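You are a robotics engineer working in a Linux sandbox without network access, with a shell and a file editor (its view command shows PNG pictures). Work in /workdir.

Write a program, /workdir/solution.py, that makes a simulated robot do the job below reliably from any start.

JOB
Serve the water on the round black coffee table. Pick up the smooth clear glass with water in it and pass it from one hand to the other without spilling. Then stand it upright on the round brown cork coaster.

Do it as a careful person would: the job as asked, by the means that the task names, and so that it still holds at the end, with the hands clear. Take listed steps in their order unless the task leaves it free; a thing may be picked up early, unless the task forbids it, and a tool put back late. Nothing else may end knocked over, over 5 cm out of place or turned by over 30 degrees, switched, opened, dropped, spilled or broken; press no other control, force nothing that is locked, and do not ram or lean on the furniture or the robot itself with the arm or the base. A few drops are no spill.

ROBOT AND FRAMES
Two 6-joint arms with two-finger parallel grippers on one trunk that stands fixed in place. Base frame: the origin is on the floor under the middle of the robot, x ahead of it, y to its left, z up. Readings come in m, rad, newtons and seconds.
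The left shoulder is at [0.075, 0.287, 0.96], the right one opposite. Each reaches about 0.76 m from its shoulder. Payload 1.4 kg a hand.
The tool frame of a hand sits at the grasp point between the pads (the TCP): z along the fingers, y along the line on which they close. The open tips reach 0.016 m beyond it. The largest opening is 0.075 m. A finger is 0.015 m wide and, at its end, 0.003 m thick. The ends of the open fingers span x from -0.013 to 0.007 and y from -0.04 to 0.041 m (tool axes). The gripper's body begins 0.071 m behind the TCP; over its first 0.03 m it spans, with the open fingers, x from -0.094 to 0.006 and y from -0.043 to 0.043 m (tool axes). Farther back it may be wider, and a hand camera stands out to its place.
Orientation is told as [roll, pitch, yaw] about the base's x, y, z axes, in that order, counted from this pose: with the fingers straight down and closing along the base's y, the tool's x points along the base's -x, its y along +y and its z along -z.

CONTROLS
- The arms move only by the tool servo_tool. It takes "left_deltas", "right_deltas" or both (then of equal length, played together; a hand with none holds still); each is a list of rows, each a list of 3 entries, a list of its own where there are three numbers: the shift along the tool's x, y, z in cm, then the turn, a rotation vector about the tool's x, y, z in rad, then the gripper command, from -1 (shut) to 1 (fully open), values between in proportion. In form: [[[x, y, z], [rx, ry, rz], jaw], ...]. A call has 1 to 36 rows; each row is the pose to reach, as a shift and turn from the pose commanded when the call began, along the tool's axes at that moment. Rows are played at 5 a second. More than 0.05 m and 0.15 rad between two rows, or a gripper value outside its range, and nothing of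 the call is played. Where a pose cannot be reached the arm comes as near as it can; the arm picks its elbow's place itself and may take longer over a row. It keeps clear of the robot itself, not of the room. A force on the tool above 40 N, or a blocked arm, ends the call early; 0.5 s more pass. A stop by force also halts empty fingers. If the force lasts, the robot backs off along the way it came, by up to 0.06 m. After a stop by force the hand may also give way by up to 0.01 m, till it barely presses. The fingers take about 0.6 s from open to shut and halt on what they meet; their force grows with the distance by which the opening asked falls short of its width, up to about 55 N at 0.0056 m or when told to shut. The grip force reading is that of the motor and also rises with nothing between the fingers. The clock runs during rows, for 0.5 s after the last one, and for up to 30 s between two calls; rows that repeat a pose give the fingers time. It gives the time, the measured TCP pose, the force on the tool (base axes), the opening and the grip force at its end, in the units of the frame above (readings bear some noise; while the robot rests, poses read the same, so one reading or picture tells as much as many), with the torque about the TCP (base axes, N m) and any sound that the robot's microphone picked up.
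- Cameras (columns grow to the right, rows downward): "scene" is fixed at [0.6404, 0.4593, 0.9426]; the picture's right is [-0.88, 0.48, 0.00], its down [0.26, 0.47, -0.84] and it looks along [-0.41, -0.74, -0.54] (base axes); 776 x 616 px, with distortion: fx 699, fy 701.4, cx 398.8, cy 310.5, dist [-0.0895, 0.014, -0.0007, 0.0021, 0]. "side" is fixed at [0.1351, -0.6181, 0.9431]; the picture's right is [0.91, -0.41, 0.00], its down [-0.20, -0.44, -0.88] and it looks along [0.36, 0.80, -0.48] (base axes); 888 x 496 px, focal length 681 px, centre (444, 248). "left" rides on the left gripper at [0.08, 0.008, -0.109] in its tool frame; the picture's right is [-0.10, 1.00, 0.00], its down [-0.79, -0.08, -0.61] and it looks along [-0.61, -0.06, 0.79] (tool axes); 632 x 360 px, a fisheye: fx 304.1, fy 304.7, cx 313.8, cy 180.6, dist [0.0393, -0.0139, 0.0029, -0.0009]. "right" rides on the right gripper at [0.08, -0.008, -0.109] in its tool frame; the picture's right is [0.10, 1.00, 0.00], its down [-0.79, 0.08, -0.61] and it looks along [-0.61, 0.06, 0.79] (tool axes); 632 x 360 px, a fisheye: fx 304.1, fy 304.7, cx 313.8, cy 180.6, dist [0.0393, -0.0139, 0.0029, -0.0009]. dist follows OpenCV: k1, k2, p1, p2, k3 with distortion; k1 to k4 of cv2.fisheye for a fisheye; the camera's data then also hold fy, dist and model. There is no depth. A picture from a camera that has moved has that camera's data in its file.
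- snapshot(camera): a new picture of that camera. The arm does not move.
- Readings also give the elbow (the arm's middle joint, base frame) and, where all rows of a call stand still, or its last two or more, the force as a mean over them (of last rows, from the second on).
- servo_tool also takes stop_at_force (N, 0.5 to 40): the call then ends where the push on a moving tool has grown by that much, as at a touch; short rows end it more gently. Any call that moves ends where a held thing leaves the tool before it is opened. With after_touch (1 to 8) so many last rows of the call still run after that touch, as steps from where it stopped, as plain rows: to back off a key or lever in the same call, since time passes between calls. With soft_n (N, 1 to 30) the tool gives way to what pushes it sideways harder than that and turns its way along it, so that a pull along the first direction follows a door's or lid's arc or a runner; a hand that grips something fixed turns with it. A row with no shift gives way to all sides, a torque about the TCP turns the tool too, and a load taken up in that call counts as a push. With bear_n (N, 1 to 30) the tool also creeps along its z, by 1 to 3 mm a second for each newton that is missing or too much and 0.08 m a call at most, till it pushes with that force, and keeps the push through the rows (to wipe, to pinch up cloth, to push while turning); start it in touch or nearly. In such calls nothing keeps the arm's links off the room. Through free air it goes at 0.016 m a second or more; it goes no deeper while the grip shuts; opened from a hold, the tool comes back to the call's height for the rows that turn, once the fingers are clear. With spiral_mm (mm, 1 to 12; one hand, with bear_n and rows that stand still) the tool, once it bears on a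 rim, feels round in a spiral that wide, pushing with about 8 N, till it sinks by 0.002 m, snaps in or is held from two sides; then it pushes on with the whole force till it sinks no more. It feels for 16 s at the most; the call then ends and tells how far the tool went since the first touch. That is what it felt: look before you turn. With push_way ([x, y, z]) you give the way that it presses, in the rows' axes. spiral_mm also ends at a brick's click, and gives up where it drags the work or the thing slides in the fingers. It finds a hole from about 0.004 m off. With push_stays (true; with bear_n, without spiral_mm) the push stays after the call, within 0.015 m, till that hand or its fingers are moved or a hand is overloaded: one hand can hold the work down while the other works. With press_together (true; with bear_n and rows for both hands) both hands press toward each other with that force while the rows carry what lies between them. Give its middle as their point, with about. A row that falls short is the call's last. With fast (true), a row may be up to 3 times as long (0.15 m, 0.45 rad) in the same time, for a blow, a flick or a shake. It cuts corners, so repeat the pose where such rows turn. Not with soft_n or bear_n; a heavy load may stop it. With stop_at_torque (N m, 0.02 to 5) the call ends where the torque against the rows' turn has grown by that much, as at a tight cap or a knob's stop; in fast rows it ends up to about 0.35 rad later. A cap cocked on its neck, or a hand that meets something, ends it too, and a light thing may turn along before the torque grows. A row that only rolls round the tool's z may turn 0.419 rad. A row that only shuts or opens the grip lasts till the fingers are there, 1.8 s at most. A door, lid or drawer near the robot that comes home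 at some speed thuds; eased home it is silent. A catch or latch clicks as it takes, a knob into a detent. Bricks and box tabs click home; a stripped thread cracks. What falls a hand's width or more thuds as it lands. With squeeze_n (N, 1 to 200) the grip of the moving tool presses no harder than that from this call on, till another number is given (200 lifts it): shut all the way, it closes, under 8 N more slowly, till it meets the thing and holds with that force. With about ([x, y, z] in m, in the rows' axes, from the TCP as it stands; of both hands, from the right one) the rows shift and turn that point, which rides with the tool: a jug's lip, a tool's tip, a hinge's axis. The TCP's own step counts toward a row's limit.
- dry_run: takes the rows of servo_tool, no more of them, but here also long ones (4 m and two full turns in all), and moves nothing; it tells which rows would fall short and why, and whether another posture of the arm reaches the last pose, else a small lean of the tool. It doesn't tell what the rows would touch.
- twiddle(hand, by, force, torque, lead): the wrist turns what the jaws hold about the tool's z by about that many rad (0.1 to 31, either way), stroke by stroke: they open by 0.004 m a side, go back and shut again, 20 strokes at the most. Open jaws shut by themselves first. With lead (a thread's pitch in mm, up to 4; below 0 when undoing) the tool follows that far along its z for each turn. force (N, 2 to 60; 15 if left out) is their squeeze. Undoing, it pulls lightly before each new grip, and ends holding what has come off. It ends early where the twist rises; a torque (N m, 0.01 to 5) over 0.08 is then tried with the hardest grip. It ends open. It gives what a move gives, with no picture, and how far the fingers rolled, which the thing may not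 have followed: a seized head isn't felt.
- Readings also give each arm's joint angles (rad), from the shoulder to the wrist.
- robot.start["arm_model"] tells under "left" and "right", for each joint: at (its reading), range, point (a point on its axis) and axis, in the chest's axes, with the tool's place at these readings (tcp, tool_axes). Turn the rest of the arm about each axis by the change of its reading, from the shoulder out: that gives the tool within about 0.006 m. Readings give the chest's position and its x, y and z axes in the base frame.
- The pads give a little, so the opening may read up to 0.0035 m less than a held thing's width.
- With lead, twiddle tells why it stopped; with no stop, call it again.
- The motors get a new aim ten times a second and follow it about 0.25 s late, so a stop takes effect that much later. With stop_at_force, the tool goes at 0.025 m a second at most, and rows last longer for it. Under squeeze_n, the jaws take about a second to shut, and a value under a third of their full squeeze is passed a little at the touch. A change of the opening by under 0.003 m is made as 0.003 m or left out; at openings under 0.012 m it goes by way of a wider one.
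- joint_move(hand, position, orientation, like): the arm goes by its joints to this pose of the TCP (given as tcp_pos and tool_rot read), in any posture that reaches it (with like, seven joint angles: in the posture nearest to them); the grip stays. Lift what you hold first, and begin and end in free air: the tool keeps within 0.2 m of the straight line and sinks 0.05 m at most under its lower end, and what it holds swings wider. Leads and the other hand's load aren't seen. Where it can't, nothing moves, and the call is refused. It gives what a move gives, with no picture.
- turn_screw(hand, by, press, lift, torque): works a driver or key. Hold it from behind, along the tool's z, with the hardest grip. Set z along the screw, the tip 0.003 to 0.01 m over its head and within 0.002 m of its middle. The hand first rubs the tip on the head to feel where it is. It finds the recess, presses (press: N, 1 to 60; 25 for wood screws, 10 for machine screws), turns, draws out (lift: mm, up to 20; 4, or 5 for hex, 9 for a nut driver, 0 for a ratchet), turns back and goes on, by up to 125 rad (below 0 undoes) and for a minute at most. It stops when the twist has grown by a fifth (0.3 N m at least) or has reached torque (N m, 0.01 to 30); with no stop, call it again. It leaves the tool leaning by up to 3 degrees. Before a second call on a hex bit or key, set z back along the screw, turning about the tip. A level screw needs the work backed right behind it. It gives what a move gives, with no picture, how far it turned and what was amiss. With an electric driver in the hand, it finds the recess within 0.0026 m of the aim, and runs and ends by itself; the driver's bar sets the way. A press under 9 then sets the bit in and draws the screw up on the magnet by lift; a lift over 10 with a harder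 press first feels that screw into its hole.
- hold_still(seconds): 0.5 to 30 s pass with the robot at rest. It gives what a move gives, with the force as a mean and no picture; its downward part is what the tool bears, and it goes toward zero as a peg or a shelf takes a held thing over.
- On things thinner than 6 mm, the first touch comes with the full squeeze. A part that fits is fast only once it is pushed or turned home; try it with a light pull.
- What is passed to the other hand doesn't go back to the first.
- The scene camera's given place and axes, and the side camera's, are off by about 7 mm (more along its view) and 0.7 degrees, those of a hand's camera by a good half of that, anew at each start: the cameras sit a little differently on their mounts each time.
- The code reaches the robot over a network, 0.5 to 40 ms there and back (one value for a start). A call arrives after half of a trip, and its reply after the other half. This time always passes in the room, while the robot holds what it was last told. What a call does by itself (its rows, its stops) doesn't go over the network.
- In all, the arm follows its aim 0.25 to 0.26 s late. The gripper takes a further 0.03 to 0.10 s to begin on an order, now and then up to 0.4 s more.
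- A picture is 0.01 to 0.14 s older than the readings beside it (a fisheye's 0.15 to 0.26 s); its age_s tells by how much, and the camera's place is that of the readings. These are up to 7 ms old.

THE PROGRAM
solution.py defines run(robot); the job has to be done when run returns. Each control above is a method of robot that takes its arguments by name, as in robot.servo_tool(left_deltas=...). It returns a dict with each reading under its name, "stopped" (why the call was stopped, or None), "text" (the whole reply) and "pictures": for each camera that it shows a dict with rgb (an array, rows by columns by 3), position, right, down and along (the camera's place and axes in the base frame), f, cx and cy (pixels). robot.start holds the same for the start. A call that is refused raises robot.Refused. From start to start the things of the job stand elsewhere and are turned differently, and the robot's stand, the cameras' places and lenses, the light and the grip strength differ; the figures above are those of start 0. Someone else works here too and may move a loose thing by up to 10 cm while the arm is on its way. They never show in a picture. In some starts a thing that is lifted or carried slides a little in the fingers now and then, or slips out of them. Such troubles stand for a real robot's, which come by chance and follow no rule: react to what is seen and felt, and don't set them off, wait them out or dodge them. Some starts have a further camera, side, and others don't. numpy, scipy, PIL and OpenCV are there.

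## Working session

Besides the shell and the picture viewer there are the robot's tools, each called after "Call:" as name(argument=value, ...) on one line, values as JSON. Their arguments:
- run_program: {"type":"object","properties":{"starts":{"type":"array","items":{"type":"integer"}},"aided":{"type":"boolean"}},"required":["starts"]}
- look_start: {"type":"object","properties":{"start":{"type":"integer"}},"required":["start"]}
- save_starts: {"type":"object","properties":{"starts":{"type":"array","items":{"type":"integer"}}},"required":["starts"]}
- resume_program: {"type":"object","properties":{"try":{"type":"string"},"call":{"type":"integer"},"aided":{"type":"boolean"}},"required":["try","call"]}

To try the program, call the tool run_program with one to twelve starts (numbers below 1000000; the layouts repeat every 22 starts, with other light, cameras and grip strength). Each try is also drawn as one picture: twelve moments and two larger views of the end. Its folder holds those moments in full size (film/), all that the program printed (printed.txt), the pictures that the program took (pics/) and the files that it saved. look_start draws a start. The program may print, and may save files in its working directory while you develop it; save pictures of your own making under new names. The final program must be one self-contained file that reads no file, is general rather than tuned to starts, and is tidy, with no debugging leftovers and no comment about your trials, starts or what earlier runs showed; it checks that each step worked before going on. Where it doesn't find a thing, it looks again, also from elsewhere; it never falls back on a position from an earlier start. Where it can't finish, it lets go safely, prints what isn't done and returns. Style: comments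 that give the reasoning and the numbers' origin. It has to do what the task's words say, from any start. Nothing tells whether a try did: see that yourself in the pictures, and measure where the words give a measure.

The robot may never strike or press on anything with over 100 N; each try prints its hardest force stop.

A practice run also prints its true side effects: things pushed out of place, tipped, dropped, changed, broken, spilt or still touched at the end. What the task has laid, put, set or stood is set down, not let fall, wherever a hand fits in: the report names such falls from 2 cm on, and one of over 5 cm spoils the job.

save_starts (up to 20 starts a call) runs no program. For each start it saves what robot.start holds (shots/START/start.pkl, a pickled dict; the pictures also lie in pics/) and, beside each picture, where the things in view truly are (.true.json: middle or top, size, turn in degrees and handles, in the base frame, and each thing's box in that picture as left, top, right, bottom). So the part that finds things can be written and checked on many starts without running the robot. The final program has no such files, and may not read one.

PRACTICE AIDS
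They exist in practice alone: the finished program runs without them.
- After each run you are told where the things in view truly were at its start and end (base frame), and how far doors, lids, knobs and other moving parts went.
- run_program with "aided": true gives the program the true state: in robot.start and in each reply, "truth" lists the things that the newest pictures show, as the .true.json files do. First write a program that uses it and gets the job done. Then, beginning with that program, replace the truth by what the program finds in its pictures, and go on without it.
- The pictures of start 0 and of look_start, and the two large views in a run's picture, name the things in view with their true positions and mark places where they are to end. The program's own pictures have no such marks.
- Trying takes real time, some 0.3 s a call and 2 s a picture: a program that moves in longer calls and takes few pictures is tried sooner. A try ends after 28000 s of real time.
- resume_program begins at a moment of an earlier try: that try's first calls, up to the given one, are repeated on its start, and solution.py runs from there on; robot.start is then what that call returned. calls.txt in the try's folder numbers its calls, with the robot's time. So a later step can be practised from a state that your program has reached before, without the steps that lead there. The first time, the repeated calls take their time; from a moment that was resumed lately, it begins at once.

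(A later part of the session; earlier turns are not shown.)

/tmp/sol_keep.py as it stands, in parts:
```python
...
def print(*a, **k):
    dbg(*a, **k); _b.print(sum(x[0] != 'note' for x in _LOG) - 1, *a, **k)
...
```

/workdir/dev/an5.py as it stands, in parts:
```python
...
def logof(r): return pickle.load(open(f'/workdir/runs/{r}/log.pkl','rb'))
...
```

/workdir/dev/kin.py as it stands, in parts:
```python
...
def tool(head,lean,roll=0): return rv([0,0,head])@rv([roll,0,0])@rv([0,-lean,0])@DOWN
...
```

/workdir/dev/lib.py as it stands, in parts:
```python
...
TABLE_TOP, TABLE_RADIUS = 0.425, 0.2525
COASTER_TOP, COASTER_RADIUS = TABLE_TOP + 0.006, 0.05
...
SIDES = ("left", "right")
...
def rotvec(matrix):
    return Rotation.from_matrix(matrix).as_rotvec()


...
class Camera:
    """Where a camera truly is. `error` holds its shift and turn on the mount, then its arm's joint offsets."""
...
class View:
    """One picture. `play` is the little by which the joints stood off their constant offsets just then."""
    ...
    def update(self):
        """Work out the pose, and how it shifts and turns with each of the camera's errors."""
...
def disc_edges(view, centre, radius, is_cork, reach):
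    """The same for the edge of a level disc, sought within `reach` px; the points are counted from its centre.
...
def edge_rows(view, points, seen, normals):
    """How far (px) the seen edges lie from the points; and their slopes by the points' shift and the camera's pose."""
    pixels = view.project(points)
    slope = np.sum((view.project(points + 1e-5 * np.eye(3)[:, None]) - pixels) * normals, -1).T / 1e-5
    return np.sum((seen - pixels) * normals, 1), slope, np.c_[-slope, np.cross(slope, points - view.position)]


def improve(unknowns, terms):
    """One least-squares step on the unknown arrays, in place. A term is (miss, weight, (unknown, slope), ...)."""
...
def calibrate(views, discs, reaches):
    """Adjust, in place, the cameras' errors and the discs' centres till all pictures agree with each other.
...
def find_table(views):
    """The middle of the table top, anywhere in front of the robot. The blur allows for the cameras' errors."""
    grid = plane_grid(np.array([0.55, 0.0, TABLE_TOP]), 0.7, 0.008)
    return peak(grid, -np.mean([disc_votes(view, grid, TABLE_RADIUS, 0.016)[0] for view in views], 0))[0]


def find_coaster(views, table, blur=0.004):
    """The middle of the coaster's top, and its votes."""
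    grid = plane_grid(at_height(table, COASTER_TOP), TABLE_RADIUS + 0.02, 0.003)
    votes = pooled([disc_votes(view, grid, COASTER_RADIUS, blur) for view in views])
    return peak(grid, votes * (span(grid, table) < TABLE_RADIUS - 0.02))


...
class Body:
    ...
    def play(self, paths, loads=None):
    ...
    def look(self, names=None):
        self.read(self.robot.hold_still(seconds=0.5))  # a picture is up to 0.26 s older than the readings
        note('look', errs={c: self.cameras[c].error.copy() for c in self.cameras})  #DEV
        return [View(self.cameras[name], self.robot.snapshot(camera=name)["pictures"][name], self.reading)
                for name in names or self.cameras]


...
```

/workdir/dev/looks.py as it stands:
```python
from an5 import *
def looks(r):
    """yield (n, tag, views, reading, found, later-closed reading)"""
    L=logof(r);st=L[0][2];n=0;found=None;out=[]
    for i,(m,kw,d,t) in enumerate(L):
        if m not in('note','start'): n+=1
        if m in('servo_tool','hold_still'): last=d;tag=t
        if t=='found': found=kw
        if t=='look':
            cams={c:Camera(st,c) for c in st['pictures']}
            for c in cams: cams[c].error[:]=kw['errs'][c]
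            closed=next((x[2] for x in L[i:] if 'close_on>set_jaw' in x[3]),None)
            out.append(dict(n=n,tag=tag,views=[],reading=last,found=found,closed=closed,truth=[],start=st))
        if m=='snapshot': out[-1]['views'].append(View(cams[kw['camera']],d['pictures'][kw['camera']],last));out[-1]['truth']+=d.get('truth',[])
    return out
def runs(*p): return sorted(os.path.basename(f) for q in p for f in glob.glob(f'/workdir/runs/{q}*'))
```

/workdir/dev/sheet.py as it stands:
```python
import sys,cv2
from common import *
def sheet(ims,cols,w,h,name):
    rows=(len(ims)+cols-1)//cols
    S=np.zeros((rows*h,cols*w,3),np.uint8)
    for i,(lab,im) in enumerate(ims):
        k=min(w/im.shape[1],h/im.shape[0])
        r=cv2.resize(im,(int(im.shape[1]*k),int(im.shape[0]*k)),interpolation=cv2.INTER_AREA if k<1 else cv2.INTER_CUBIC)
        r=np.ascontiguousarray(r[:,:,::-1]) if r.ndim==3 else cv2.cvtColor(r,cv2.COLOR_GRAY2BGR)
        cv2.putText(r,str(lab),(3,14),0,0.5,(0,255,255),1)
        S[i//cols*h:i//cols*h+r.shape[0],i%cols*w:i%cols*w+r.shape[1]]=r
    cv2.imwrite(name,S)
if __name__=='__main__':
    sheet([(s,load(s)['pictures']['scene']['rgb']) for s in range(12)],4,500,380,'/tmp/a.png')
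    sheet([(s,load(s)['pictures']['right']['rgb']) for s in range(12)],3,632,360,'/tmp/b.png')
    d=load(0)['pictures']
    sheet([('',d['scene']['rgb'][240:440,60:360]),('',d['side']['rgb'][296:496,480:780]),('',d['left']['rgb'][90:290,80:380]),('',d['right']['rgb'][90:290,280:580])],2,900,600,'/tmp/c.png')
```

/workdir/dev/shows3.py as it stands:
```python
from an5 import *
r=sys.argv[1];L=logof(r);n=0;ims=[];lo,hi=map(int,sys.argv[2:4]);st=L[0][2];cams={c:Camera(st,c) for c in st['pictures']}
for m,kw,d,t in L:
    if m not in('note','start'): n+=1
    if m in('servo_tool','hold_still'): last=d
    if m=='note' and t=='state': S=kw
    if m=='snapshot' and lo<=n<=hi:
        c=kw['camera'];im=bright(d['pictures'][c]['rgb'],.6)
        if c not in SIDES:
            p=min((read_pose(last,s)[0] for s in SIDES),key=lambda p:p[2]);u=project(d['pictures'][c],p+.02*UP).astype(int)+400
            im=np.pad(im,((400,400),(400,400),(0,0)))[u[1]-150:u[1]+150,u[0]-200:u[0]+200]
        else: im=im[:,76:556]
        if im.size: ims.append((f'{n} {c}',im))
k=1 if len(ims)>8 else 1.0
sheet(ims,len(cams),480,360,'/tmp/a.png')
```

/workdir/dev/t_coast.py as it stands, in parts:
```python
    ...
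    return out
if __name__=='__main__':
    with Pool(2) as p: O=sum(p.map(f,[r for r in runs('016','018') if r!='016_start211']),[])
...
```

```bash
cd /workdir/dev; python an5.py 018_start229 18 150 | grep -v 'coaster' | cut -c1-200; cat t_cal.py | head -60
```

```text
      ## [(0.0315, [0.644, 0.074, 0.503], 0.48), (0.0347, [0.469, -0.089, 0.543], 0.47), (0.0315, [0.779, -0.067, 0.503], 0.43), (0.0445, [0.697, -0.19, 0.547], 0.3), (0.0445, [0.781, 0.035, 0.547], 0
      ## standing [-0.2  0.7  0.2] [-0.3  0.5] 0.61
      ## pick right 60.0 0.97 70.0
 19  25.2 o_on>pick_up>move>send t 0 gap 0 
 20  26.2 le>>go_on>pick_up>look t 0 gap 0 
      ## standing [-0.3 -1.2  0.1] [ 0.2 -0.4] 0.51
 25  32.7 o_on>pick_up>move>send |r [  51    2  -21] ln 70.3 rl -0.2 w 75.0 e [  -0   -1    2] t 0 gap 0 
 26  33.6 on>pick_up>settle>send |r [  50    2  -18] ln 70.2 rl -0.5 w 75.0 e [   1   -2   -1] t 0 gap 0 
 27  34.6 on>pick_up>settle>send |r [  53   -4  -18] ln 69.6 rl  1.0 w 75.0 e [  -2    4   -1] t 0 gap 0 
 28  35.6 le>>go_on>pick_up>look |r [  52   -3  -18] ln 69.7 rl  0.9 w 75.0 e [  -1    4   -1] t 0 gap 0 
      ## standing [-0.2 -0.2  0.9] [-0.3  0. ] 0.5
      ## sideways -6.5
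 33  38.9 o_on>pick_up>move>send |r [  44    4  -17] ln 69.5 rl  0.9 w 75.0 e [  -1    3   -2] t 0 gap 0 
 34  39.8 on>pick_up>settle>send |r [  41    9  -20] ln 70.0 rl -0.5 w 75.0 e [   1   -2    1] t 0 gap 0 
 35  40.7 on>pick_up>settle>send |r [  42    5  -19] ln 70.0 rl  0.0 w 75.0 e [   0    1    0] t 0 gap 0 
 36  43.8 _up>close_on>move>send |r [   7    6  -20] ln 70.1 rl -0.2 w 75.0 e [  -1    1    1] t 0 gap 0 
 37  45.3 >close_on>set_jaw>send |r [   7    7  -19] ln 70.1 rl  0.2 w 70.5 e [  -1    1    0] t 0 gap 0 
 38  46.8 k_up>shift_weight>send |r [   7    8  -20] ln 70.3 rl  0.1 w 70.5 e [  -0    0    1] t 0 gap 0 
 39  48.8 o_on>pick_up>move>send |r [   8    8  -21] ln 69.6 rl  0.9 w 70.5 e [  -3    2   -3] t 1 gap 35 
 40  49.7 on>pick_up>settle>send |r [   8    9  -20] ln 70.3 rl -0.2 w 70.5 e [   1   -0    0] t 0 gap 39 
 41  50.6 on>pick_up>settle>send |r [   8    8  -21] ln 70.0 rl -0.2 w 70.5 e [   0    1    0] t 0 gap 38 
 42  51.6 _on>pick_up>watch>look |r [   8    8  -21] ln 70.0 rl -0.2 w 70.5 e [   0    1    0] t 0 gap 38 
      ## watch right [ 1.8  7.3 -1.5] [-0.2  0.4 -0. ] 0.43 gap 39
      ## pass [0.99, 0.28, -2.41, 0.09] [0.524 0.029 0.431] 55.0 25.0
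 47  56.9 s_over>carry>move>send |r [   7    6  -21] ln 70.2 rl -0.3 w 70.5 e [   1   -1    2] t 0 gap 42 
 48  57.9 _over>carry>watch>look |r [   7    6  -21] ln 70.2 rl -0.3 w 70.5 e [   1   -1    2] t 0 gap 42 
      ## watch right [ 2.5  6.6 -1.9] [-0.2  0.1 -0. ] 0.46 gap 42
 53  62.8 s_over>carry>move>send |r [  -2    8  -60] ln 70.9 rl -0.7 w 71.2 e [   5   -1    7] t 5 gap 8 
 54  63.8 _over>carry>watch>look |r [  -2    8  -60] ln 70.9 rl -0.7 w 71.2 e [   5   -1    7] t 5 gap 8 
      ## watch right [ -2.5   6.2 -39.6] [-2.6 -5.7  0.1] 0.44 gap 10
      ## Setback: the glass has slid in the right hand.
 59  67.3 _go>set_down>move>send |r [   3    8  -59] ln 75.5 rl -2.5 w 71.2 e [   3    2    2] t 0 gap 20 
 60  70.4 _go>set_down>move>send |r [   3    9  -58] ln 75.4 rl -2.6 w 71.2 e [   0    3    0] t 0 gap 19 
 61  71.7 _go>set_down>move>send |r [   3    8  -58] ln 75.9 rl -3.0 w 71.2 e [   4    1    5] t 1 gap 17 
 62  72.6 o>set_down>settle>send |r [   4   10  -57] ln 75.8 rl -2.4 w 71.2 e [  -0    0   -0] t 0 gap 13 
 63  73.6 o>set_down>settle>send |r [   2    9  -58] ln 75.2 rl -2.4 w 71.2 e [  -2   -0   -2] t 0 gap 10 
 64  75.3 _go>set_down>move>send |r [   3    8  -57] ln 75.8 rl -2.8 w 71.2 e [  -1   -2    0] t 0 gap 2 
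 65  76.8 down>shift_weight>send |r [   3    9  -57] ln 75.5 rl -2.6 w 71.2 e [  -2   -2   -1] t 0 gap 0 
      ## sunk [ 0.8 -2.9 -1.1]
 66  78.1 n>release>set_jaw>send |r [   4    9  -56] ln 75.3 rl -2.6 w 75.0 e [  -3   -2   -2] t 0 gap 0 
 67  81.8 down>release>move>send |r [  47    6  -56] ln 74.9 rl -2.2 w 75.0 e [  -2    1   -2] t 0 gap 0 
 68  84.4 down>release>move>send t 0 gap 0 
      ## [(0.0315, [0.643, 0.074, 0.503], 0.29), (0.0347, [0.484, -0.053, 0.543], 0.28), (0.0445, [0.694, -0.185, 0.547], 0.15)]
      ## standing [-0.4 -0.2 -0.6] [ 0.3 -0.4] 0.4
      ## pick right 75.0 0.94 70.0
 87 108.7 o_on>pick_up>move>send t 0 gap 0 
 88 109.7 le>>go_on>pick_up>look t 0 gap 0 
      ## standing [ 0.1 -0.6 -0.3] [ 0.3 -0.1] 0.51
 93 116.1 o_on>pick_up>move>send |r [  54    3  -18] ln 70.2 rl -0.1 w 75.0 e [  -2   -0   -1] t 0 gap 0 
 94 117.0 on>pick_up>settle>send |r [  54    0  -17] ln 69.7 rl  0.3 w 75.0 e [  -2    3   -2] t 0 gap 0 
 95 117.9 on>pick_up>settle>send |r [  51    4  -20] ln 70.1 rl -0.5 w 75.0 e [   2   -1    1] t 0 gap 0 
 96 118.9 le>>go_on>pick_up>look |r [  51    4  -20] ln 70.1 rl -0.5 w 75.0 e [   2   -1    1] t 0 gap 0 
      ## standing [ 0.2 -0.2 -0.5] [-0.1 -0.2] 0.56
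      ## sideways -8.9
101 122.2 o_on>pick_up>move>send |r [  42   17  -22] ln 70.3 rl -0.5 w 75.0 e [   2   -5    3] t 0 gap 0 
102 123.2 on>pick_up>settle>send |r [  43   11  -19] ln 69.8 rl -0.1 w 75.0 e [   0    1    0] t 0 gap 0 
103 124.1 on>pick_up>settle>send |r [  44   12  -18] ln 69.8 rl  0.1 w 75.0 e [  -0    1   -1] t 0 gap 0 
104 127.2 _up>close_on>move>send |r [   9   13  -18] ln 70.0 rl  0.1 w 75.0 e [  -2   -1   -1] t 0 gap 0 
105 128.7 >close_on>set_jaw>send |r [   9   15  -17] ln 69.9 rl  0.0 w 70.3 e [  -2   -2   -2] t 0 gap 0 
106 130.2 k_up>shift_weight>send |r [   8   16  -18] ln 70.0 rl  0.1 w 70.3 e [  -0   -2   -1] t 0 gap 0 
107 132.1 o_on>pick_up>move>send |r [  10   15  -18] ln 69.5 rl  0.9 w 70.3 e [  -2    1   -5] t 1 gap 36 
108 133.0 on>pick_up>settle>send |r [  10   14  -19] ln 70.2 rl -0.4 w 70.3 e [   1    0    1] t 0 gap 41 
109 134.0 on>pick_up>settle>send |r [  12   16  -19] ln 70.0 rl -0.0 w 70.3 e [  -1   -0    0] t 0 gap 40 
110 135.0 _on>pick_up>watch>look |r [  12   16  -19] ln 70.0 rl -0.0 w 70.3 e [  -1   -0    0] t 0 gap 40 
      ## watch right [ 4.3 12.6  0.4] [ 0.4 -0.3 -0. ] 0.44 gap 40
      ## pass [0.98, 0.28, -2.41, 0.09] [0.524 0.029 0.431] 60.0 25.0
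115 140.3 s_over>carry>move>send |r [   6   13  -20] ln 70.3 rl -0.1 w 70.3 e [   1   -2    4] t 0 gap 43 
116 141.3 _over>carry>watch>look |r [   7   13  -19] ln 70.2 rl -0.0 w 70.3 e [   0   -1    3] t 0 gap 43 
      ## watch right [1.  8.8 0.3] [ 0.3 -0.1 -0. ] 0.48 gap 43
121 145.8 s_over>carry>move>send |r [   5   10  -19] ln 70.2 rl -0.3 w 70.3 e [   2   -3    5] t 1 gap 45 
122 146.8 _over>carry>watch>look |r [   5   10  -19] ln 70.2 rl -0.4 w 70.3 e [   2   -3    5] t 1 gap 45 
      ## watch right [-1.6  7.3 -0.2] [-0.4  0.5 -0. ] 0.47 gap 44
127 150.1 >pass_over>settle>send |r [   4   11  -20] ln 69.9 rl -0.0 w 70.3 e [  -0   -0   -1] t 0 gap 38 
128 151.0 >pass_over>settle>send |r [   4   10  -21] ln 69.7 rl  0.2 w 70.3 e [  -2    1   -2] t 1 gap 36 
129 154.3 on>pass_over>move>send |r [   4   12  -21] ln 69.8 rl  0.2 w 70.3 e [  -2    1   -2] t 1 gap 36 
130 156.4 on>pass_over>move>send |r [   3   11  -21] ln 69.8 rl  0.2 w 70.3 e [  -1    2   -2] |l [  -3  -31 -101] ln 25.3 rl  0.3 w 33.6 e [   0   -1    3] t 1 gap 36 
131 157.3 >pass_over>settle>send |r [   3   11  -21] ln 69.8 rl  0.2 w 70.3 e [  -1    2   -2] |l [  -4  -32  -98] ln 24.9 rl -0.1 w 33.6 e [   1    0   -0] t 1 gap 36 
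132 158.2 >pass_over>settle>send |r [   3   11  -21] ln 69.8 rl  0.2 w 70.3 e [  -1    2   -2] |l [  -2  -33  -96] ln 24.9 rl -0.1 w 33.6 e [  -1    1   -2] t 1 gap 36 
133 159.2 n>pass_over>watch>look |r [   3   11  -21] ln 69.8 rl  0.2 w 70.3 e [  -1    2   -2] |l [  -2  -33  -96] ln 24.9 rl -0.1 w 33.6 e [  -1    1   -2] t 1 gap 36 
      ## watch right [-2.9  6.3 -0.5] [-0.5  0.3 -0. ] 0.39 gap 37
138 162.4 on>pass_over>move>send |r [   4   11  -20] ln 69.7 rl  0.2 w 70.3 e [  -2    2   -2] |l [  -2  -31  -96] ln 24.9 rl -0.2 w 33.6 e [  -1   -0   -2] t 1 gap 36 
139 167.1 ver>close_on>move>send |r [   4   11  -19] ln 69.7 rl  0.2 w 70.3 e [  -2    2   -2] |l [  -2  -31  -35] ln 25.1 rl -0.1 w 33.6 e [  -0    1   -1] t 1 gap 37 
140 168.8 >close_on>set_jaw>send |r [   3   11  -20] ln 69.9 rl  0.8 w 70.1 e [  -2    4   -2] |l [  -0  -33  -34] ln 24.5 rl  0.7 w  6.7 e [  -2    1   -3] t 5 gap 37 
141 169.8 n>pass_over>watch>look |r [   3   11  -20] ln 69.9 rl  0.7 w 70.1 e [  -2    4   -1] |l [  -0  -33  -34] ln 24.4 rl  0.7 w  6.7 e [  -3    1   -3] t 5 gap 37 
      ## watch right [-1.9  6.9 -2.1] [ 0.6 -5.6 -0. ] 0.31 gap 37
146 173.7 over>shift_weight>send |r [   5   11  -19] ln 69.4 rl  1.0 w 70.1 e [  -3    5   -4] |l [  -1  -32  -36] ln 24.2 rl  0.6 w  6.5 e [  -3    1   -2] t 5 gap 36 
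147 175.0 r>release>set_jaw>send |r [  -0   12  -20] ln 69.7 rl  0.3 w 75.0 e [  -1    3   -2] |l [  -1  -33  -34] ln 24.2 rl -0.3 w  6.3 e [  -3   -1   -3] t 6 gap 37 
148 178.7 over>release>move>send |r [  47   10  -17] ln 69.3 rl  0.2 w 75.0 e [  -3    4   -5] |l [  -0  -33  -34] ln 24.2 rl -0.3 w  6.3 e [  -3   -1   -3] t 6 gap 37 
149 181.2 over>release>move>send |l [  -0  -33  -34] ln 24.2 rl -0.3 w  6.3 e [  -3   -1   -3] t 6 gap 37 
150 184.0 on>pass_over>move>send |l [  -1  -33  -35] ln 24.3 rl -0.3 w  6.3 e [  -2   -0   -2] t 6 gap 37 
import time,sys
from common import *;from sfm import table_of
from p1_base import *
np.set_printoptions(formatter={'float':'{:5.1f}'.format},linewidth=190)
tags=sys.argv[1].split(',');ALL=[]
for r in (0,3,4,10,14,17):
    L=pickle.load(open(f'../runs/005_start{r}/log.pkl','rb'));o=pickle.load(open(f'../runs/005_start{r}/sfm.pkl','rb'));st=L[0][1]
    cams={c:Camera(st,c) for c in st['pictures']};t0=time.time()
    V0=[View(cams[c],p,st) for c,p in st['pictures'].items()]
    T,sc=find_table(V0);T0=T.copy()
    V=[View(cams[c],p,d) for t,d in L for c,p in d['pictures'].items() if t in tags and c in SIDES]+[v for v in V0 if v.camera.name=='scene']
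    calibrate(V,[(T,TABLE_RADIUS,False)],(40,20))
    C,s2=find_coaster(V,T,.009)
    n=calibrate(V,[(T,TABLE_RADIUS,False),(C,COASTER_RADIUS,True)],(16,8,4,3))
    print(r,'%.1fs %.2f %.2f'%(time.time()-t0,sc,s2),1000*(T0-table_of(r))[:2],1000*(T-table_of(r))[:2],1000*(C-thing(r,'coaster')['centre'])[:2],n.T.tolist())
    for c in SIDES:
        E=[]
        for v in o:
            if v['cam']==c and v['tag'] in('4','5','6','7','9','10') and np.trace(v['cov'][:3,:3])**.5<.0025:
                t,R,_=cams[c].linkage.forward(v['q']+cams[c].error[6:]);p,A=cams[c].mount()
                E.append(np.r_[1000*(t-(v['C']-v['R']@A.T@p)),np.degrees(rotvec(R@A@v['R'].T))])
        print('   ',c[0],np.degrees(cams[c].error[6:]),cams[c].error[:3]*1000,'tcp err',np.mean(E,0),np.std(E,0));ALL+=E
print(np.mean(ALL,0),np.std(ALL,0))
```

```bash
cd /workdir/dev; cat > t_cal2.py <<'E'
from looks import *
import lib
from multiprocessing import Pool
np.set_printoptions(formatter={'float':'{:5.1f}'.format},linewidth=250)
def surveys(r):
    L=logof(r);st=L[0][2];cams={c:Camera(st,c) for c in st['pictures']};G=[];k=0;truth={}
    for m,kw,d,t in L:
        if m=='hold_still':
            last=d
            if 'survey' in t:
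                if k%4==0: G.append([])
                k+=1
        if m=='snapshot' and 'survey' in t: G[-1].append(View(cams[kw['camera']],d['pictures'][kw['camera']],last))
        for x in d.get('truth',[]): truth.setdefault(x['name'],np.array(x['centre']))
    return cams,G,truth
def cal(views):
    T=find_table(views);discs=[(T,TABLE_RADIUS,False)];calibrate(views,discs,(40,20))
    discs.append((find_coaster(views,T,blur=.009)[0],COASTER_RADIUS,True));calibrate(views,discs,(16,8,4,3));return discs
def resid(v,discs):
    o=[]
    for d in discs:
        off,seen,n=disc_edges(v,*d,8);m=edge_rows(v,d[0]+off,seen,n)[0];o.append('%2d/%2d %.1f'%((abs(m)<1.5).sum(),len(m),np.median(abs(m)) if len(m) else 0))
    return ' '.join(o)
if __name__=='__main__':
    r=sys.argv[1]
    n=len(surveys(r)[1])
    for sel in [[i] for i in range(n)]+[list(range(n))]:
        cams,G,truth=surveys(r);discs=cal(sum((G[i] for i in sel),[]))
        print(sel,'T',1000*discs[0][0][:2],'C',1000*(discs[1][0]-truth['coaster'])[:2])
        for c in SIDES:
            print('  ',c,1000*cams[c].error[:3],np.degrees(cams[c].error[3:6]),np.degrees(cams[c].error[6:]))
            for g in G:
                for v in g: v.update()
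                print('        ',' | '.join(resid(v,discs) for v in g if v.camera.name==c))
E
python t_cal2.py 018_start229; python shows3.py 018_start229 1 18
```

```text
[0] T [646.9 -61.4] C [ -2.9   3.9]
   left [ -5.8  -4.5   6.9] [  0.2  -0.4  -0.0] [ -1.3   0.6  -0.5   2.6  -0.5   0.2]
         29/31 0.2 40/40 0.2 | 37/43 0.2 40/40 0.2 | 32/33 0.2 19/19 0.2 | 33/35 0.2 39/40 0.6
         29/40 1.0 23/37 1.4 |  8/37 5.0  4/30 5.7 |  8/27 3.2  1/ 6 4.2 | 36/37 0.4 31/31 0.6
         34/38 0.8 26/31 0.8 |  3/17 3.6  1/ 8 6.4 |  3/14 3.5  0/ 0 0.0 | 32/34 1.0 12/30 1.6
   right [  0.9   1.9   3.5] [  0.2  -0.4  -0.3] [  0.2  -2.9   4.0  -4.4  -1.0  -3.1]
         46/51 0.2 36/40 0.2 | 59/64 0.2 31/38 0.4 | 41/51 0.2 31/39 0.2 | 44/48 0.4 34/39 0.6
         24/62 1.8 13/40 1.8 |  2/ 8 4.3  0/ 3 6.0 |  2/12 5.2  0/ 2 5.8 | 35/51 1.0 10/30 2.3
         31/50 1.2 21/33 1.2 | 17/56 2.7  8/31 3.0 | 35/58 1.1 14/33 1.8 | 32/40 1.2 16/32 1.5
[1] T [652.6 -70.6] C [  3.4  -3.0]
   left [ -5.5  -3.8   6.8] [  0.4  -0.6   0.2] [ -0.4   2.1  -3.4   4.0  -0.1   0.1]
          6/32 3.2  9/40 2.6 | 11/42 3.9  6/40 4.3 | 21/32 1.0  3/20 2.2 |  9/33 2.6 17/40 2.4
         38/40 0.4 36/37 0.4 | 55/58 0.4 40/40 0.2 |  8/20 2.9  2/ 6 4.6 | 37/38 0.4 30/31 0.2
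         20/36 1.4 11/32 1.8 |  4/20 3.3  1/ 9 5.4 |  3/14 4.3  0/ 0 0.0 |  4/33 2.8  5/30 3.0
   right [  0.6   2.2   3.4] [  0.3  -0.2  -0.3] [ -0.8  -2.8   3.5  -4.2  -1.0  -2.9]
         45/51 0.2 36/40 0.6 | 25/61 1.8 21/37 1.0 | 25/53 1.6 13/38 2.0 | 45/49 1.0 18/38 1.7
         56/63 0.2 27/39 0.4 |  1/ 8 4.2  0/ 3 7.6 |  2/13 5.2  0/ 1 3.6 | 46/52 0.2 19/29 0.6
         39/53 1.2 26/34 0.8 |  9/56 4.0  4/31 3.8 | 22/58 2.0  9/32 3.2 | 36/42 0.8 10/33 2.2
[2] T [654.1 -64.3] C [  4.6   2.4]
   left [ -6.4  -4.2   6.5] [  0.3   0.0   0.1] [ -1.5   1.5  -2.0   2.4  -0.5  -0.6]
          7/32 2.4 15/40 1.9 | 10/39 2.0  7/40 3.3 |  6/31 3.6  4/20 3.4 | 23/35 1.0 15/40 1.9
         29/38 0.9 17/37 1.6 |  5/32 5.1  3/27 5.2 |  3/27 4.6  0/ 5 6.8 | 23/38 1.4 29/31 1.0
         36/37 0.2 28/33 0.4 |  5/19 3.8  1/ 6 5.1 |  3/16 4.9  0/ 0 0.0 | 34/34 0.2 29/29 0.4
   right [  1.1   1.9   3.4] [  0.2  -0.5  -0.3] [ -0.3  -2.1   2.8  -4.1  -0.9  -3.3]
         35/50 1.2 25/40 1.4 | 59/64 0.4 32/38 0.4 | 23/54 1.6 20/39 1.4 | 28/46 1.2 20/38 1.4
         25/61 1.8 16/40 1.9 |  1/ 8 4.6  0/ 4 3.9 |  2/14 5.0  0/ 3 5.4 | 35/50 1.0  4/32 2.6
         43/51 0.2 29/32 0.2 | 55/57 0.2 29/31 0.6 | 46/60 0.2 28/30 0.3 | 35/42 0.4 30/31 0.4
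[0, 1, 2] T [652.0 -59.7] C [  1.9   5.9]
   left [ -5.0  -3.6   7.2] [  0.4  -1.0   0.3] [ -1.5   1.4  -1.9   3.4  -0.1   0.1]
         29/31 0.2 40/40 0.2 | 37/42 0.4 40/40 0.2 | 32/33 0.2 19/19 0.2 | 32/34 0.2 40/40 0.6
         38/42 0.3 37/37 0.2 | 54/57 0.2 40/40 0.4 |  7/23 2.6  1/ 7 4.4 | 36/37 0.4 30/31 0.2
         36/38 0.2 28/33 0.2 |  3/17 2.8  1/ 9 5.6 |  2/14 4.2  0/ 0 0.0 | 33/34 0.3 29/29 0.4
   right [  1.3   1.6   3.5] [  0.1  -0.6  -0.4] [  0.1  -2.2   3.0  -4.3  -0.8  -2.9]
         46/50 0.2 35/40 0.2 | 58/64 0.2 31/37 0.2 | 38/52 0.2 33/38 0.2 | 44/48 0.4 33/39 0.6
         55/61 0.2 28/40 0.4 |  1/ 8 4.5  0/ 5 5.0 |  4/14 5.2  0/ 3 4.8 | 43/51 0.4 18/30 0.7
         45/52 0.2 29/32 0.3 | 54/57 0.2 29/31 0.8 | 48/61 0.2 28/30 0.4 | 35/43 0.4 28/32 0.4
```

View /tmp/a.png

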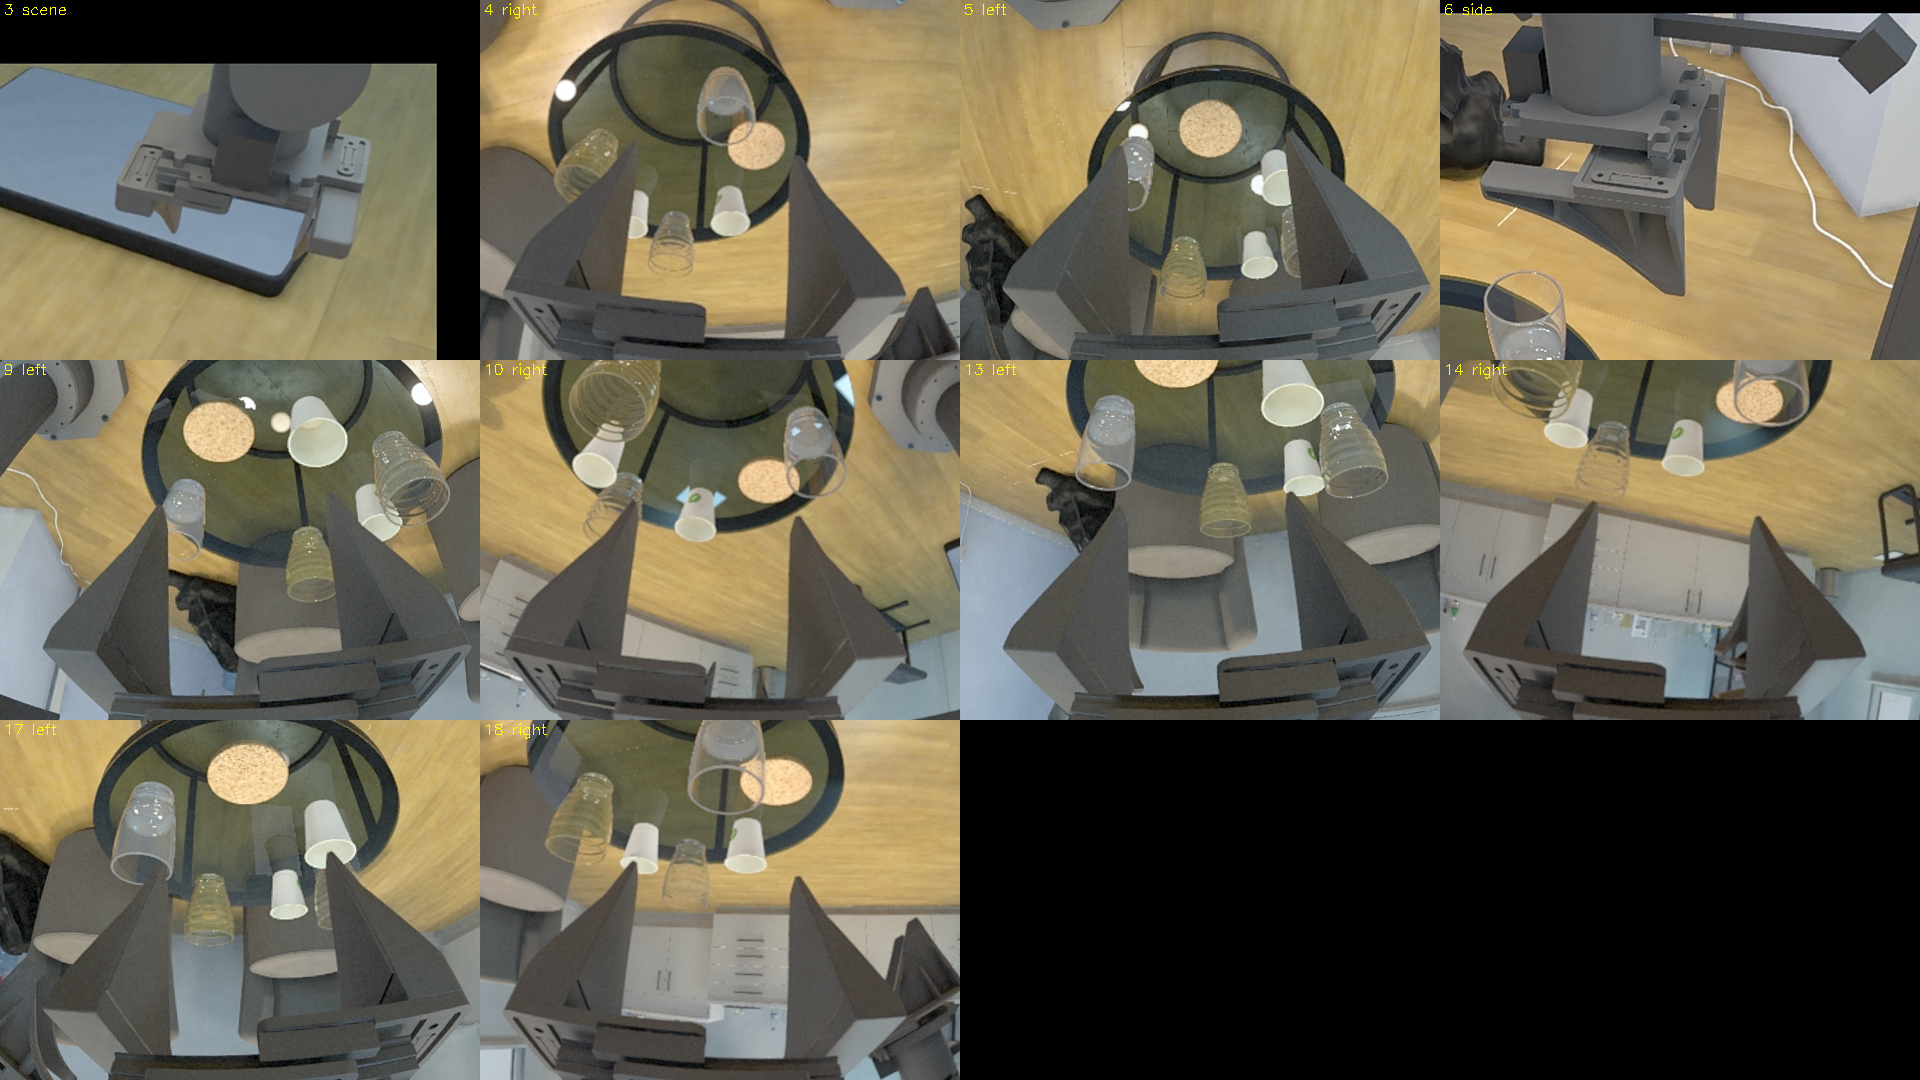

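```bash
cd /workdir/dev; cat > t_cal3.py <<'E'
from t_cal2 import *
def refit(v,discs,sig=.02):
    for reach in (30,16,8,4,3):
        edges=[(d[0],*disc_edges(v,*d,reach)) for d in discs]
        for tol in (reach,reach/2,reach/4):
            terms=[(-v.play,1/sig,(v.play,np.eye(6)))]
            for c,off,seen,n in edges:
                miss,_,tw=edge_rows(v,c+off,seen,n);terms.append((miss,1/max(1,tol)/(1+(miss/tol)**2),(v.play,tw@v.jacobian[:,6:])))
            improve([v.play],terms);v.update()
if __name__=='__main__':
  for r in sys.argv[1:]:
    cams,G,truth=surveys(r);discs=cal(G[0]);print(r)
    for c in SIDES:
        for g in G:
            for v in g:
                if v.camera.name==c:
                    v.play[:]=0;v.update();p,R=v.tcp.copy(),v.tool.copy();refit(v,discs)
                    print(c[0],np.degrees(v.joints),'play',np.degrees(v.play),'tcp',1000*(v.tcp-p),'rot',np.degrees(rotvec(v.tool@R.T)),resid(v,discs),v.data.get('age_s'))
            print()
E
python t_cal3.py 018_start229 018_start228;  python shows3.py 018_start229 69 86
```

```text
018_start229
l [ 29.2  50.2  82.3  47.9  90.0  -9.5] play [ -0.2   0.2  -0.1  -0.2   0.1   0.0] tcp [  1.4   0.6  -1.0] rot [ -0.0  -0.2   0.2] 29/31 0.2 40/40 0.2 0.208
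l [ 15.4  79.4  34.0  62.4  76.2 -67.9] play [  0.1   0.0  -0.1   0.1  -0.1  -0.2] tcp [ -0.2  -1.1   0.1] rot [ -0.1   0.0  -0.2] 38/42 0.2 40/40 0.2 0.216
l [ 14.2  55.3  95.3   5.6  64.1 -44.1] play [  0.2  -0.1   0.0   0.0  -0.0  -0.2] tcp [ -0.6  -1.4   0.2] rot [  0.0  -0.1  -0.4] 32/33 0.2 19/19 0.2 0.218
l [ 30.7  49.3 122.1 -20.9  88.3  -2.9] play [ -0.4   0.0   0.1  -0.0  -0.2  -0.5] tcp [  0.4   2.6  -0.5] rot [  0.1   0.1  -0.1] 32/33 0.2 40/40 0.4 0.229

l [ 24.4  50.5  75.3  51.2  90.3 -30.8] play [  0.1   0.1  -0.2   0.0  -0.2  -0.1] tcp [  0.7  -1.6   0.1] rot [ -0.2  -0.1  -0.2] 39/42 0.2 37/37 0.2 0.212
l [ 15.4  82.4  22.7  60.6  75.9 -83.8] play [  0.1  -0.1   0.8   1.0   0.0  -0.4] tcp [ -7.4   1.1  -4.2] rot [  0.5   1.6  -0.4] 53/57 0.2 40/40 0.2 0.207
l [ 11.1  63.8  67.9  30.7  58.3 -65.0] play [  0.0  -0.4  -0.5  -0.5  -0.2  -0.0] tcp [  6.7  -2.1   7.1] rot [ -0.5  -1.4  -0.1] 29/33 0.2  6/ 6 0.4 0.219
l [ 20.7  46.7 116.7 -12.3  76.2 -26.3] play [ -0.1  -0.0  -0.2   0.3  -0.0  -0.2] tcp [  0.8   0.5   0.5] rot [  0.1  -0.0  -0.1] 36/37 0.2 30/31 0.2 0.22

l [ 27.5  52.5  80.9  43.9  90.8 -20.7] play [  0.2   0.2  -0.3   0.1  -0.0   0.1] tcp [  0.3  -1.7  -0.3] rot [ -0.0  -0.0  -0.1] 36/38 0.2 28/34 0.2 0.225
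l [ 15.9  86.1  21.9  61.6  76.5 -76.6] play [  0.0   0.7   1.4   1.7  -0.1  -0.1] tcp [-16.5   3.7 -13.2] rot [  0.9   3.7  -0.2] 48/50 0.2 29/31 0.4 0.219
l [ 13.0  62.7  82.4  13.4  61.2 -55.2] play [ -0.2  -0.7  -1.7  -1.2  -0.2   0.3] tcp [ 19.3  -3.2  14.7] rot [ -1.0  -3.3   0.3] 34/34 0.2  1/ 1 1.2 0.232
l [ 26.0  52.5 119.8 -23.5  82.2 -15.2] play [ -0.3   0.2   0.2  -0.4  -0.1  -0.4] tcp [  0.4   2.2  -1.1] rot [  0.0  -0.1  -0.1] 34/34 0.2 29/29 0.4 0.233

r [ 22.7  42.6  96.5  41.2  90.0  -8.5] play [ -0.2  -0.2   0.2  -0.1  -0.0  -0.1] tcp [  0.6  -1.4   0.7] rot [  0.1  -0.2  -0.2] 45/51 0.2 36/40 0.2 0.169
r [  7.5  64.3  62.2  48.1  75.8 -68.2] play [ -0.2   0.1   0.1  -0.1  -0.2  -0.6] tcp [ -0.3  -1.7  -1.7] rot [  0.1   0.0   0.3] 58/65 0.2 31/38 0.3 0.183
r [  6.3  49.5 108.3  -1.8  63.8 -44.0] play [ -0.2   0.0   0.1  -0.0  -0.4  -0.3] tcp [ -0.4  -0.9  -0.2] rot [  0.2   0.0   0.2] 39/51 0.2 32/38 0.2 0.186
r [ 25.3  45.9 132.1 -27.9  89.7  -0.8] play [ -0.4   0.2   0.2  -0.6  -0.5  -0.4] tcp [  0.3  -1.0  -0.7] rot [  0.3  -0.1   0.2] 44/48 0.2 33/39 0.4 0.163

r [ 16.0  45.9  86.2  51.3  90.9 -27.1] play [ -0.5  -0.1   0.1  -0.3  -0.1  -0.4] tcp [  1.6  -2.8   0.1] rot [  0.2  -0.3  -0.1] 55/61 0.2 28/40 0.4 0.193
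r [  6.0  87.2  16.7  77.2  76.3 -81.8] play [  0.3   0.4   0.4   0.4  -0.0  -0.1] tcp [ -5.4   2.5  -5.6] rot [ -0.1   1.2   0.4]  1/ 7 4.6  4/ 4 0.5 0.184
r [  1.5  57.4  82.7  28.4  58.8 -62.7] play [  0.0   0.6   2.9   2.2   0.1  -1.1] tcp [-30.6  -1.4 -17.7] rot [ -0.4   5.1   0.9] 49/57 0.4 24/28 0.3 0.163
r [ 11.9  46.1 123.4 -12.3  76.9 -23.0] play [ -0.4  -0.1  -0.1   0.0  -0.2   0.2] tcp [  1.2  -1.9   0.6] rot [  0.3  -0.0  -0.5] 46/52 0.2 20/30 0.8 0.164

r [ 19.2  48.3  91.5  43.6  90.7 -17.0] play [  0.1  -0.2   0.1  -0.3   0.1  -0.0] tcp [  1.1   0.4   0.7] rot [  0.0  -0.4   0.1] 45/52 0.2 29/33 0.4 0.173
r [  6.7  78.5  38.5  62.7  76.2 -73.8] play [ -0.0   0.0   0.4   0.1   0.1  -0.8] tcp [ -1.8  -0.8  -2.0] rot [ -0.2   0.3   0.7] 53/55 0.2 30/32 0.5 0.164
r [  3.6  59.5  93.9  12.4  61.1 -52.6] play [ -0.7   0.3   0.2  -0.0  -0.6  -0.8] tcp [ -1.7  -4.1  -2.6] rot [  0.3   0.1   0.1] 49/61 0.2 29/31 0.4 0.166
r [ 17.8  52.9 126.1 -24.6  82.7 -11.0] play [ -0.5   0.3   0.3  -0.6  -0.3  -0.7] tcp [ -0.1  -3.1  -1.6] rot [ -0.0  -0.2   0.2] 35/41 0.2 30/32 0.3 0.177

018_start228
l [ 27.5  37.9 105.0  37.3  90.0  -5.2] play [ -0.1  -0.1   0.1  -0.1   0.1  -0.1] tcp [  0.7   0.5   0.1] rot [  0.0  -0.2  -0.1] 48/48 0.2 40/40 0.2 0.22
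l [ 10.4  56.9  77.3  40.1  76.3 -66.9] play [ -0.1   0.2  -0.2   0.0  -0.2  -0.4] tcp [  0.6   0.7  -0.8] rot [ -0.1  -0.0  -0.3] 36/43 0.2 38/40 0.2 0.201
l [  9.4  45.3 117.9  -7.9  64.8 -43.1] play [ -0.2   0.1  -0.1   0.2  -0.2   0.1] tcp [ -0.2   0.7  -0.2] rot [ -0.2   0.2   0.1] 30/30 0.2 22/22 0.2 0.2
l [ 30.6  44.5 138.9 -33.2  91.6   2.2] play [ -0.1   0.2   0.1  -0.4  -0.1  -0.3] tcp [ -0.2   0.4  -0.7] rot [ -0.0  -0.1  -0.2] 39/41 0.2 40/40 0.2 0.201

l [ 21.2  43.4  90.7  48.6  91.2 -29.3] play [  0.2   0.1  -0.1  -0.1  -0.1  -0.2] tcp [  0.3  -2.0  -0.5] rot [ -0.1  -0.1  -0.4] 55/57 0.2 28/30 0.2 0.21
l [ 10.6  86.6  16.4  79.0  76.4 -85.0] play [  0.1  -0.3  -0.5  -0.8   0.0  -0.3] tcp [  6.6  -2.0   5.0] rot [ -0.2  -1.6  -0.4] 55/56 0.2 23/23 0.2 0.224
l [  6.2  55.2  88.5  24.8  58.9 -65.4] play [  0.0   0.3   1.0   0.4  -0.0  -0.5] tcp [ -9.4   0.6  -6.1] rot [  0.2   1.4  -0.4] 34/37 0.2 12/13 0.2 0.201
l [ 17.4  43.6 128.2 -16.4  77.6 -25.1] play [ -0.4  -0.0   0.1  -0.1  -0.3  -0.5] tcp [  0.4   2.2  -0.1] rot [ -0.0  -0.1  -0.2] 43/44 0.2 29/30 0.2 0.202

l [ 22.8  44.0  98.0  38.1  89.9 -18.6] play [  0.0  -0.0  -0.1  -0.1   0.1  -0.3] tcp [  1.3  -0.0   0.2] rot [ -0.0  -0.2  -0.3] 53/53 0.2 29/30 0.2 0.215
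l [  9.8  71.9  50.9  54.0  75.5 -76.6] play [  0.2   0.2  -0.0  -0.1   0.1  -0.4] tcp [ -0.2  -1.3  -1.4] rot [  0.1  -0.0  -0.5] 46/52 0.2 22/23 0.2 0.22
l [  6.8  55.4  99.8   6.2  60.4 -54.8] play [ -0.2   0.2  -0.1   0.1  -0.1  -0.2] tcp [ -0.3   1.1  -1.0] rot [  0.0   0.1  -0.0] 37/38 0.2 14/14 0.2 0.219
l [ 22.1  49.8 131.7 -30.1  82.9 -12.7] play [ -0.4   0.3   0.1  -0.6  -0.4  -0.7] tcp [  0.7   1.6  -0.9] rot [ -0.1  -0.3  -0.4] 40/40 0.2 29/30 0.2 0.21

r [ 30.3  41.6  98.4  40.0  89.9  -6.7] play [ -0.1  -0.2  -0.0   0.1   0.1  -0.2] tcp [  0.8  -0.5   1.1] rot [ -0.1  -0.2   0.1] 52/59 0.2 40/40 0.4 0.234
r [ 14.5  61.5  68.0  44.8  76.4 -66.7] play [ -0.0   0.1   0.0  -0.0   0.0  -0.4] tcp [  0.0  -0.5  -0.8] rot [ -0.1  -0.0   0.3] 62/62 0.2 40/40 0.2 0.228
r [ 13.4  48.1 111.8  -4.4  64.4 -42.9] play [ -0.1   0.1   0.0  -0.0  -0.1  -0.1] tcp [ -0.1  -0.2  -0.4] rot [  0.1   0.0   0.1] 56/57 0.2 35/40 0.2 0.238
r [ 33.1  45.7 133.8 -29.5  90.4   1.0] play [ -0.1   0.2  -0.1  -0.4  -0.2  -0.1] tcp [  0.6   0.6  -0.6] rot [  0.2  -0.1   0.1] 46/49 0.2 40/40 0.2 0.239

r [ 21.4  45.7  86.3  52.1  88.4 -29.5] play [  0.4  -0.3  -0.1  -0.0   0.1   0.1] tcp [  0.7   2.6   2.1] rot [  0.0  -0.4   0.3] 55/59 0.2 29/30 0.2 0.235
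r [ 11.5  87.0  16.8  76.8  73.7 -84.0] play [  0.2  -0.1   0.0   0.1  -0.3   0.0] tcp [ -1.0   2.8   0.7] rot [  0.3   0.2   0.2]  1/ 3 2.8  0/ 0 0.0 0.229
r [  7.1  56.4  83.7  28.5  56.4 -64.5] play [  0.1   0.0   0.1  -0.0   0.3  -0.3] tcp [ -0.6  -0.5  -1.1] rot [ -0.4  -0.1   0.2]  2/13 4.2  1/ 3 4.4 0.228
r [ 17.8  44.7 124.6 -12.1  75.0 -24.6] play [ -0.2   0.1  -0.0  -0.3  -0.0  -0.3] tcp [  1.4  -0.7  -0.0] rot [  0.0  -0.3   0.1] 55/68 0.2 24/26 0.2 0.23

r [ 25.1  46.9  92.5  41.3  90.0 -19.6] play [  0.2  -0.2  -0.0  -0.1   0.1   0.2] tcp [  0.8   1.5   1.6] rot [  0.0  -0.4   0.0] 57/61 0.2 29/32 0.4 0.24
r [ 12.7  78.2  37.8  61.1  75.4 -76.4] play [  0.2  -0.1   0.2   0.1   0.2  -0.5] tcp [ -0.9   1.0  -0.2] rot [ -0.2   0.0   0.7] 54/57 0.2 29/31 0.4 0.247
r [  9.7  57.3  95.8   9.4  60.3 -54.8] play [ -0.3   0.3  -0.0  -0.0  -0.3  -0.2] tcp [ -0.6  -1.9  -2.1] rot [  0.2   0.2  -0.0] 57/60 0.2 29/29 0.2 0.237
r [ 24.2  50.2 128.1 -26.7  82.3 -13.5] play [ -0.0   0.3  -0.3  -0.2  -0.0  -0.1] tcp [  1.3   0.6  -0.6] rot [  0.1  -0.2   0.1] 53/64 0.2 29/29 0.2 0.238
```

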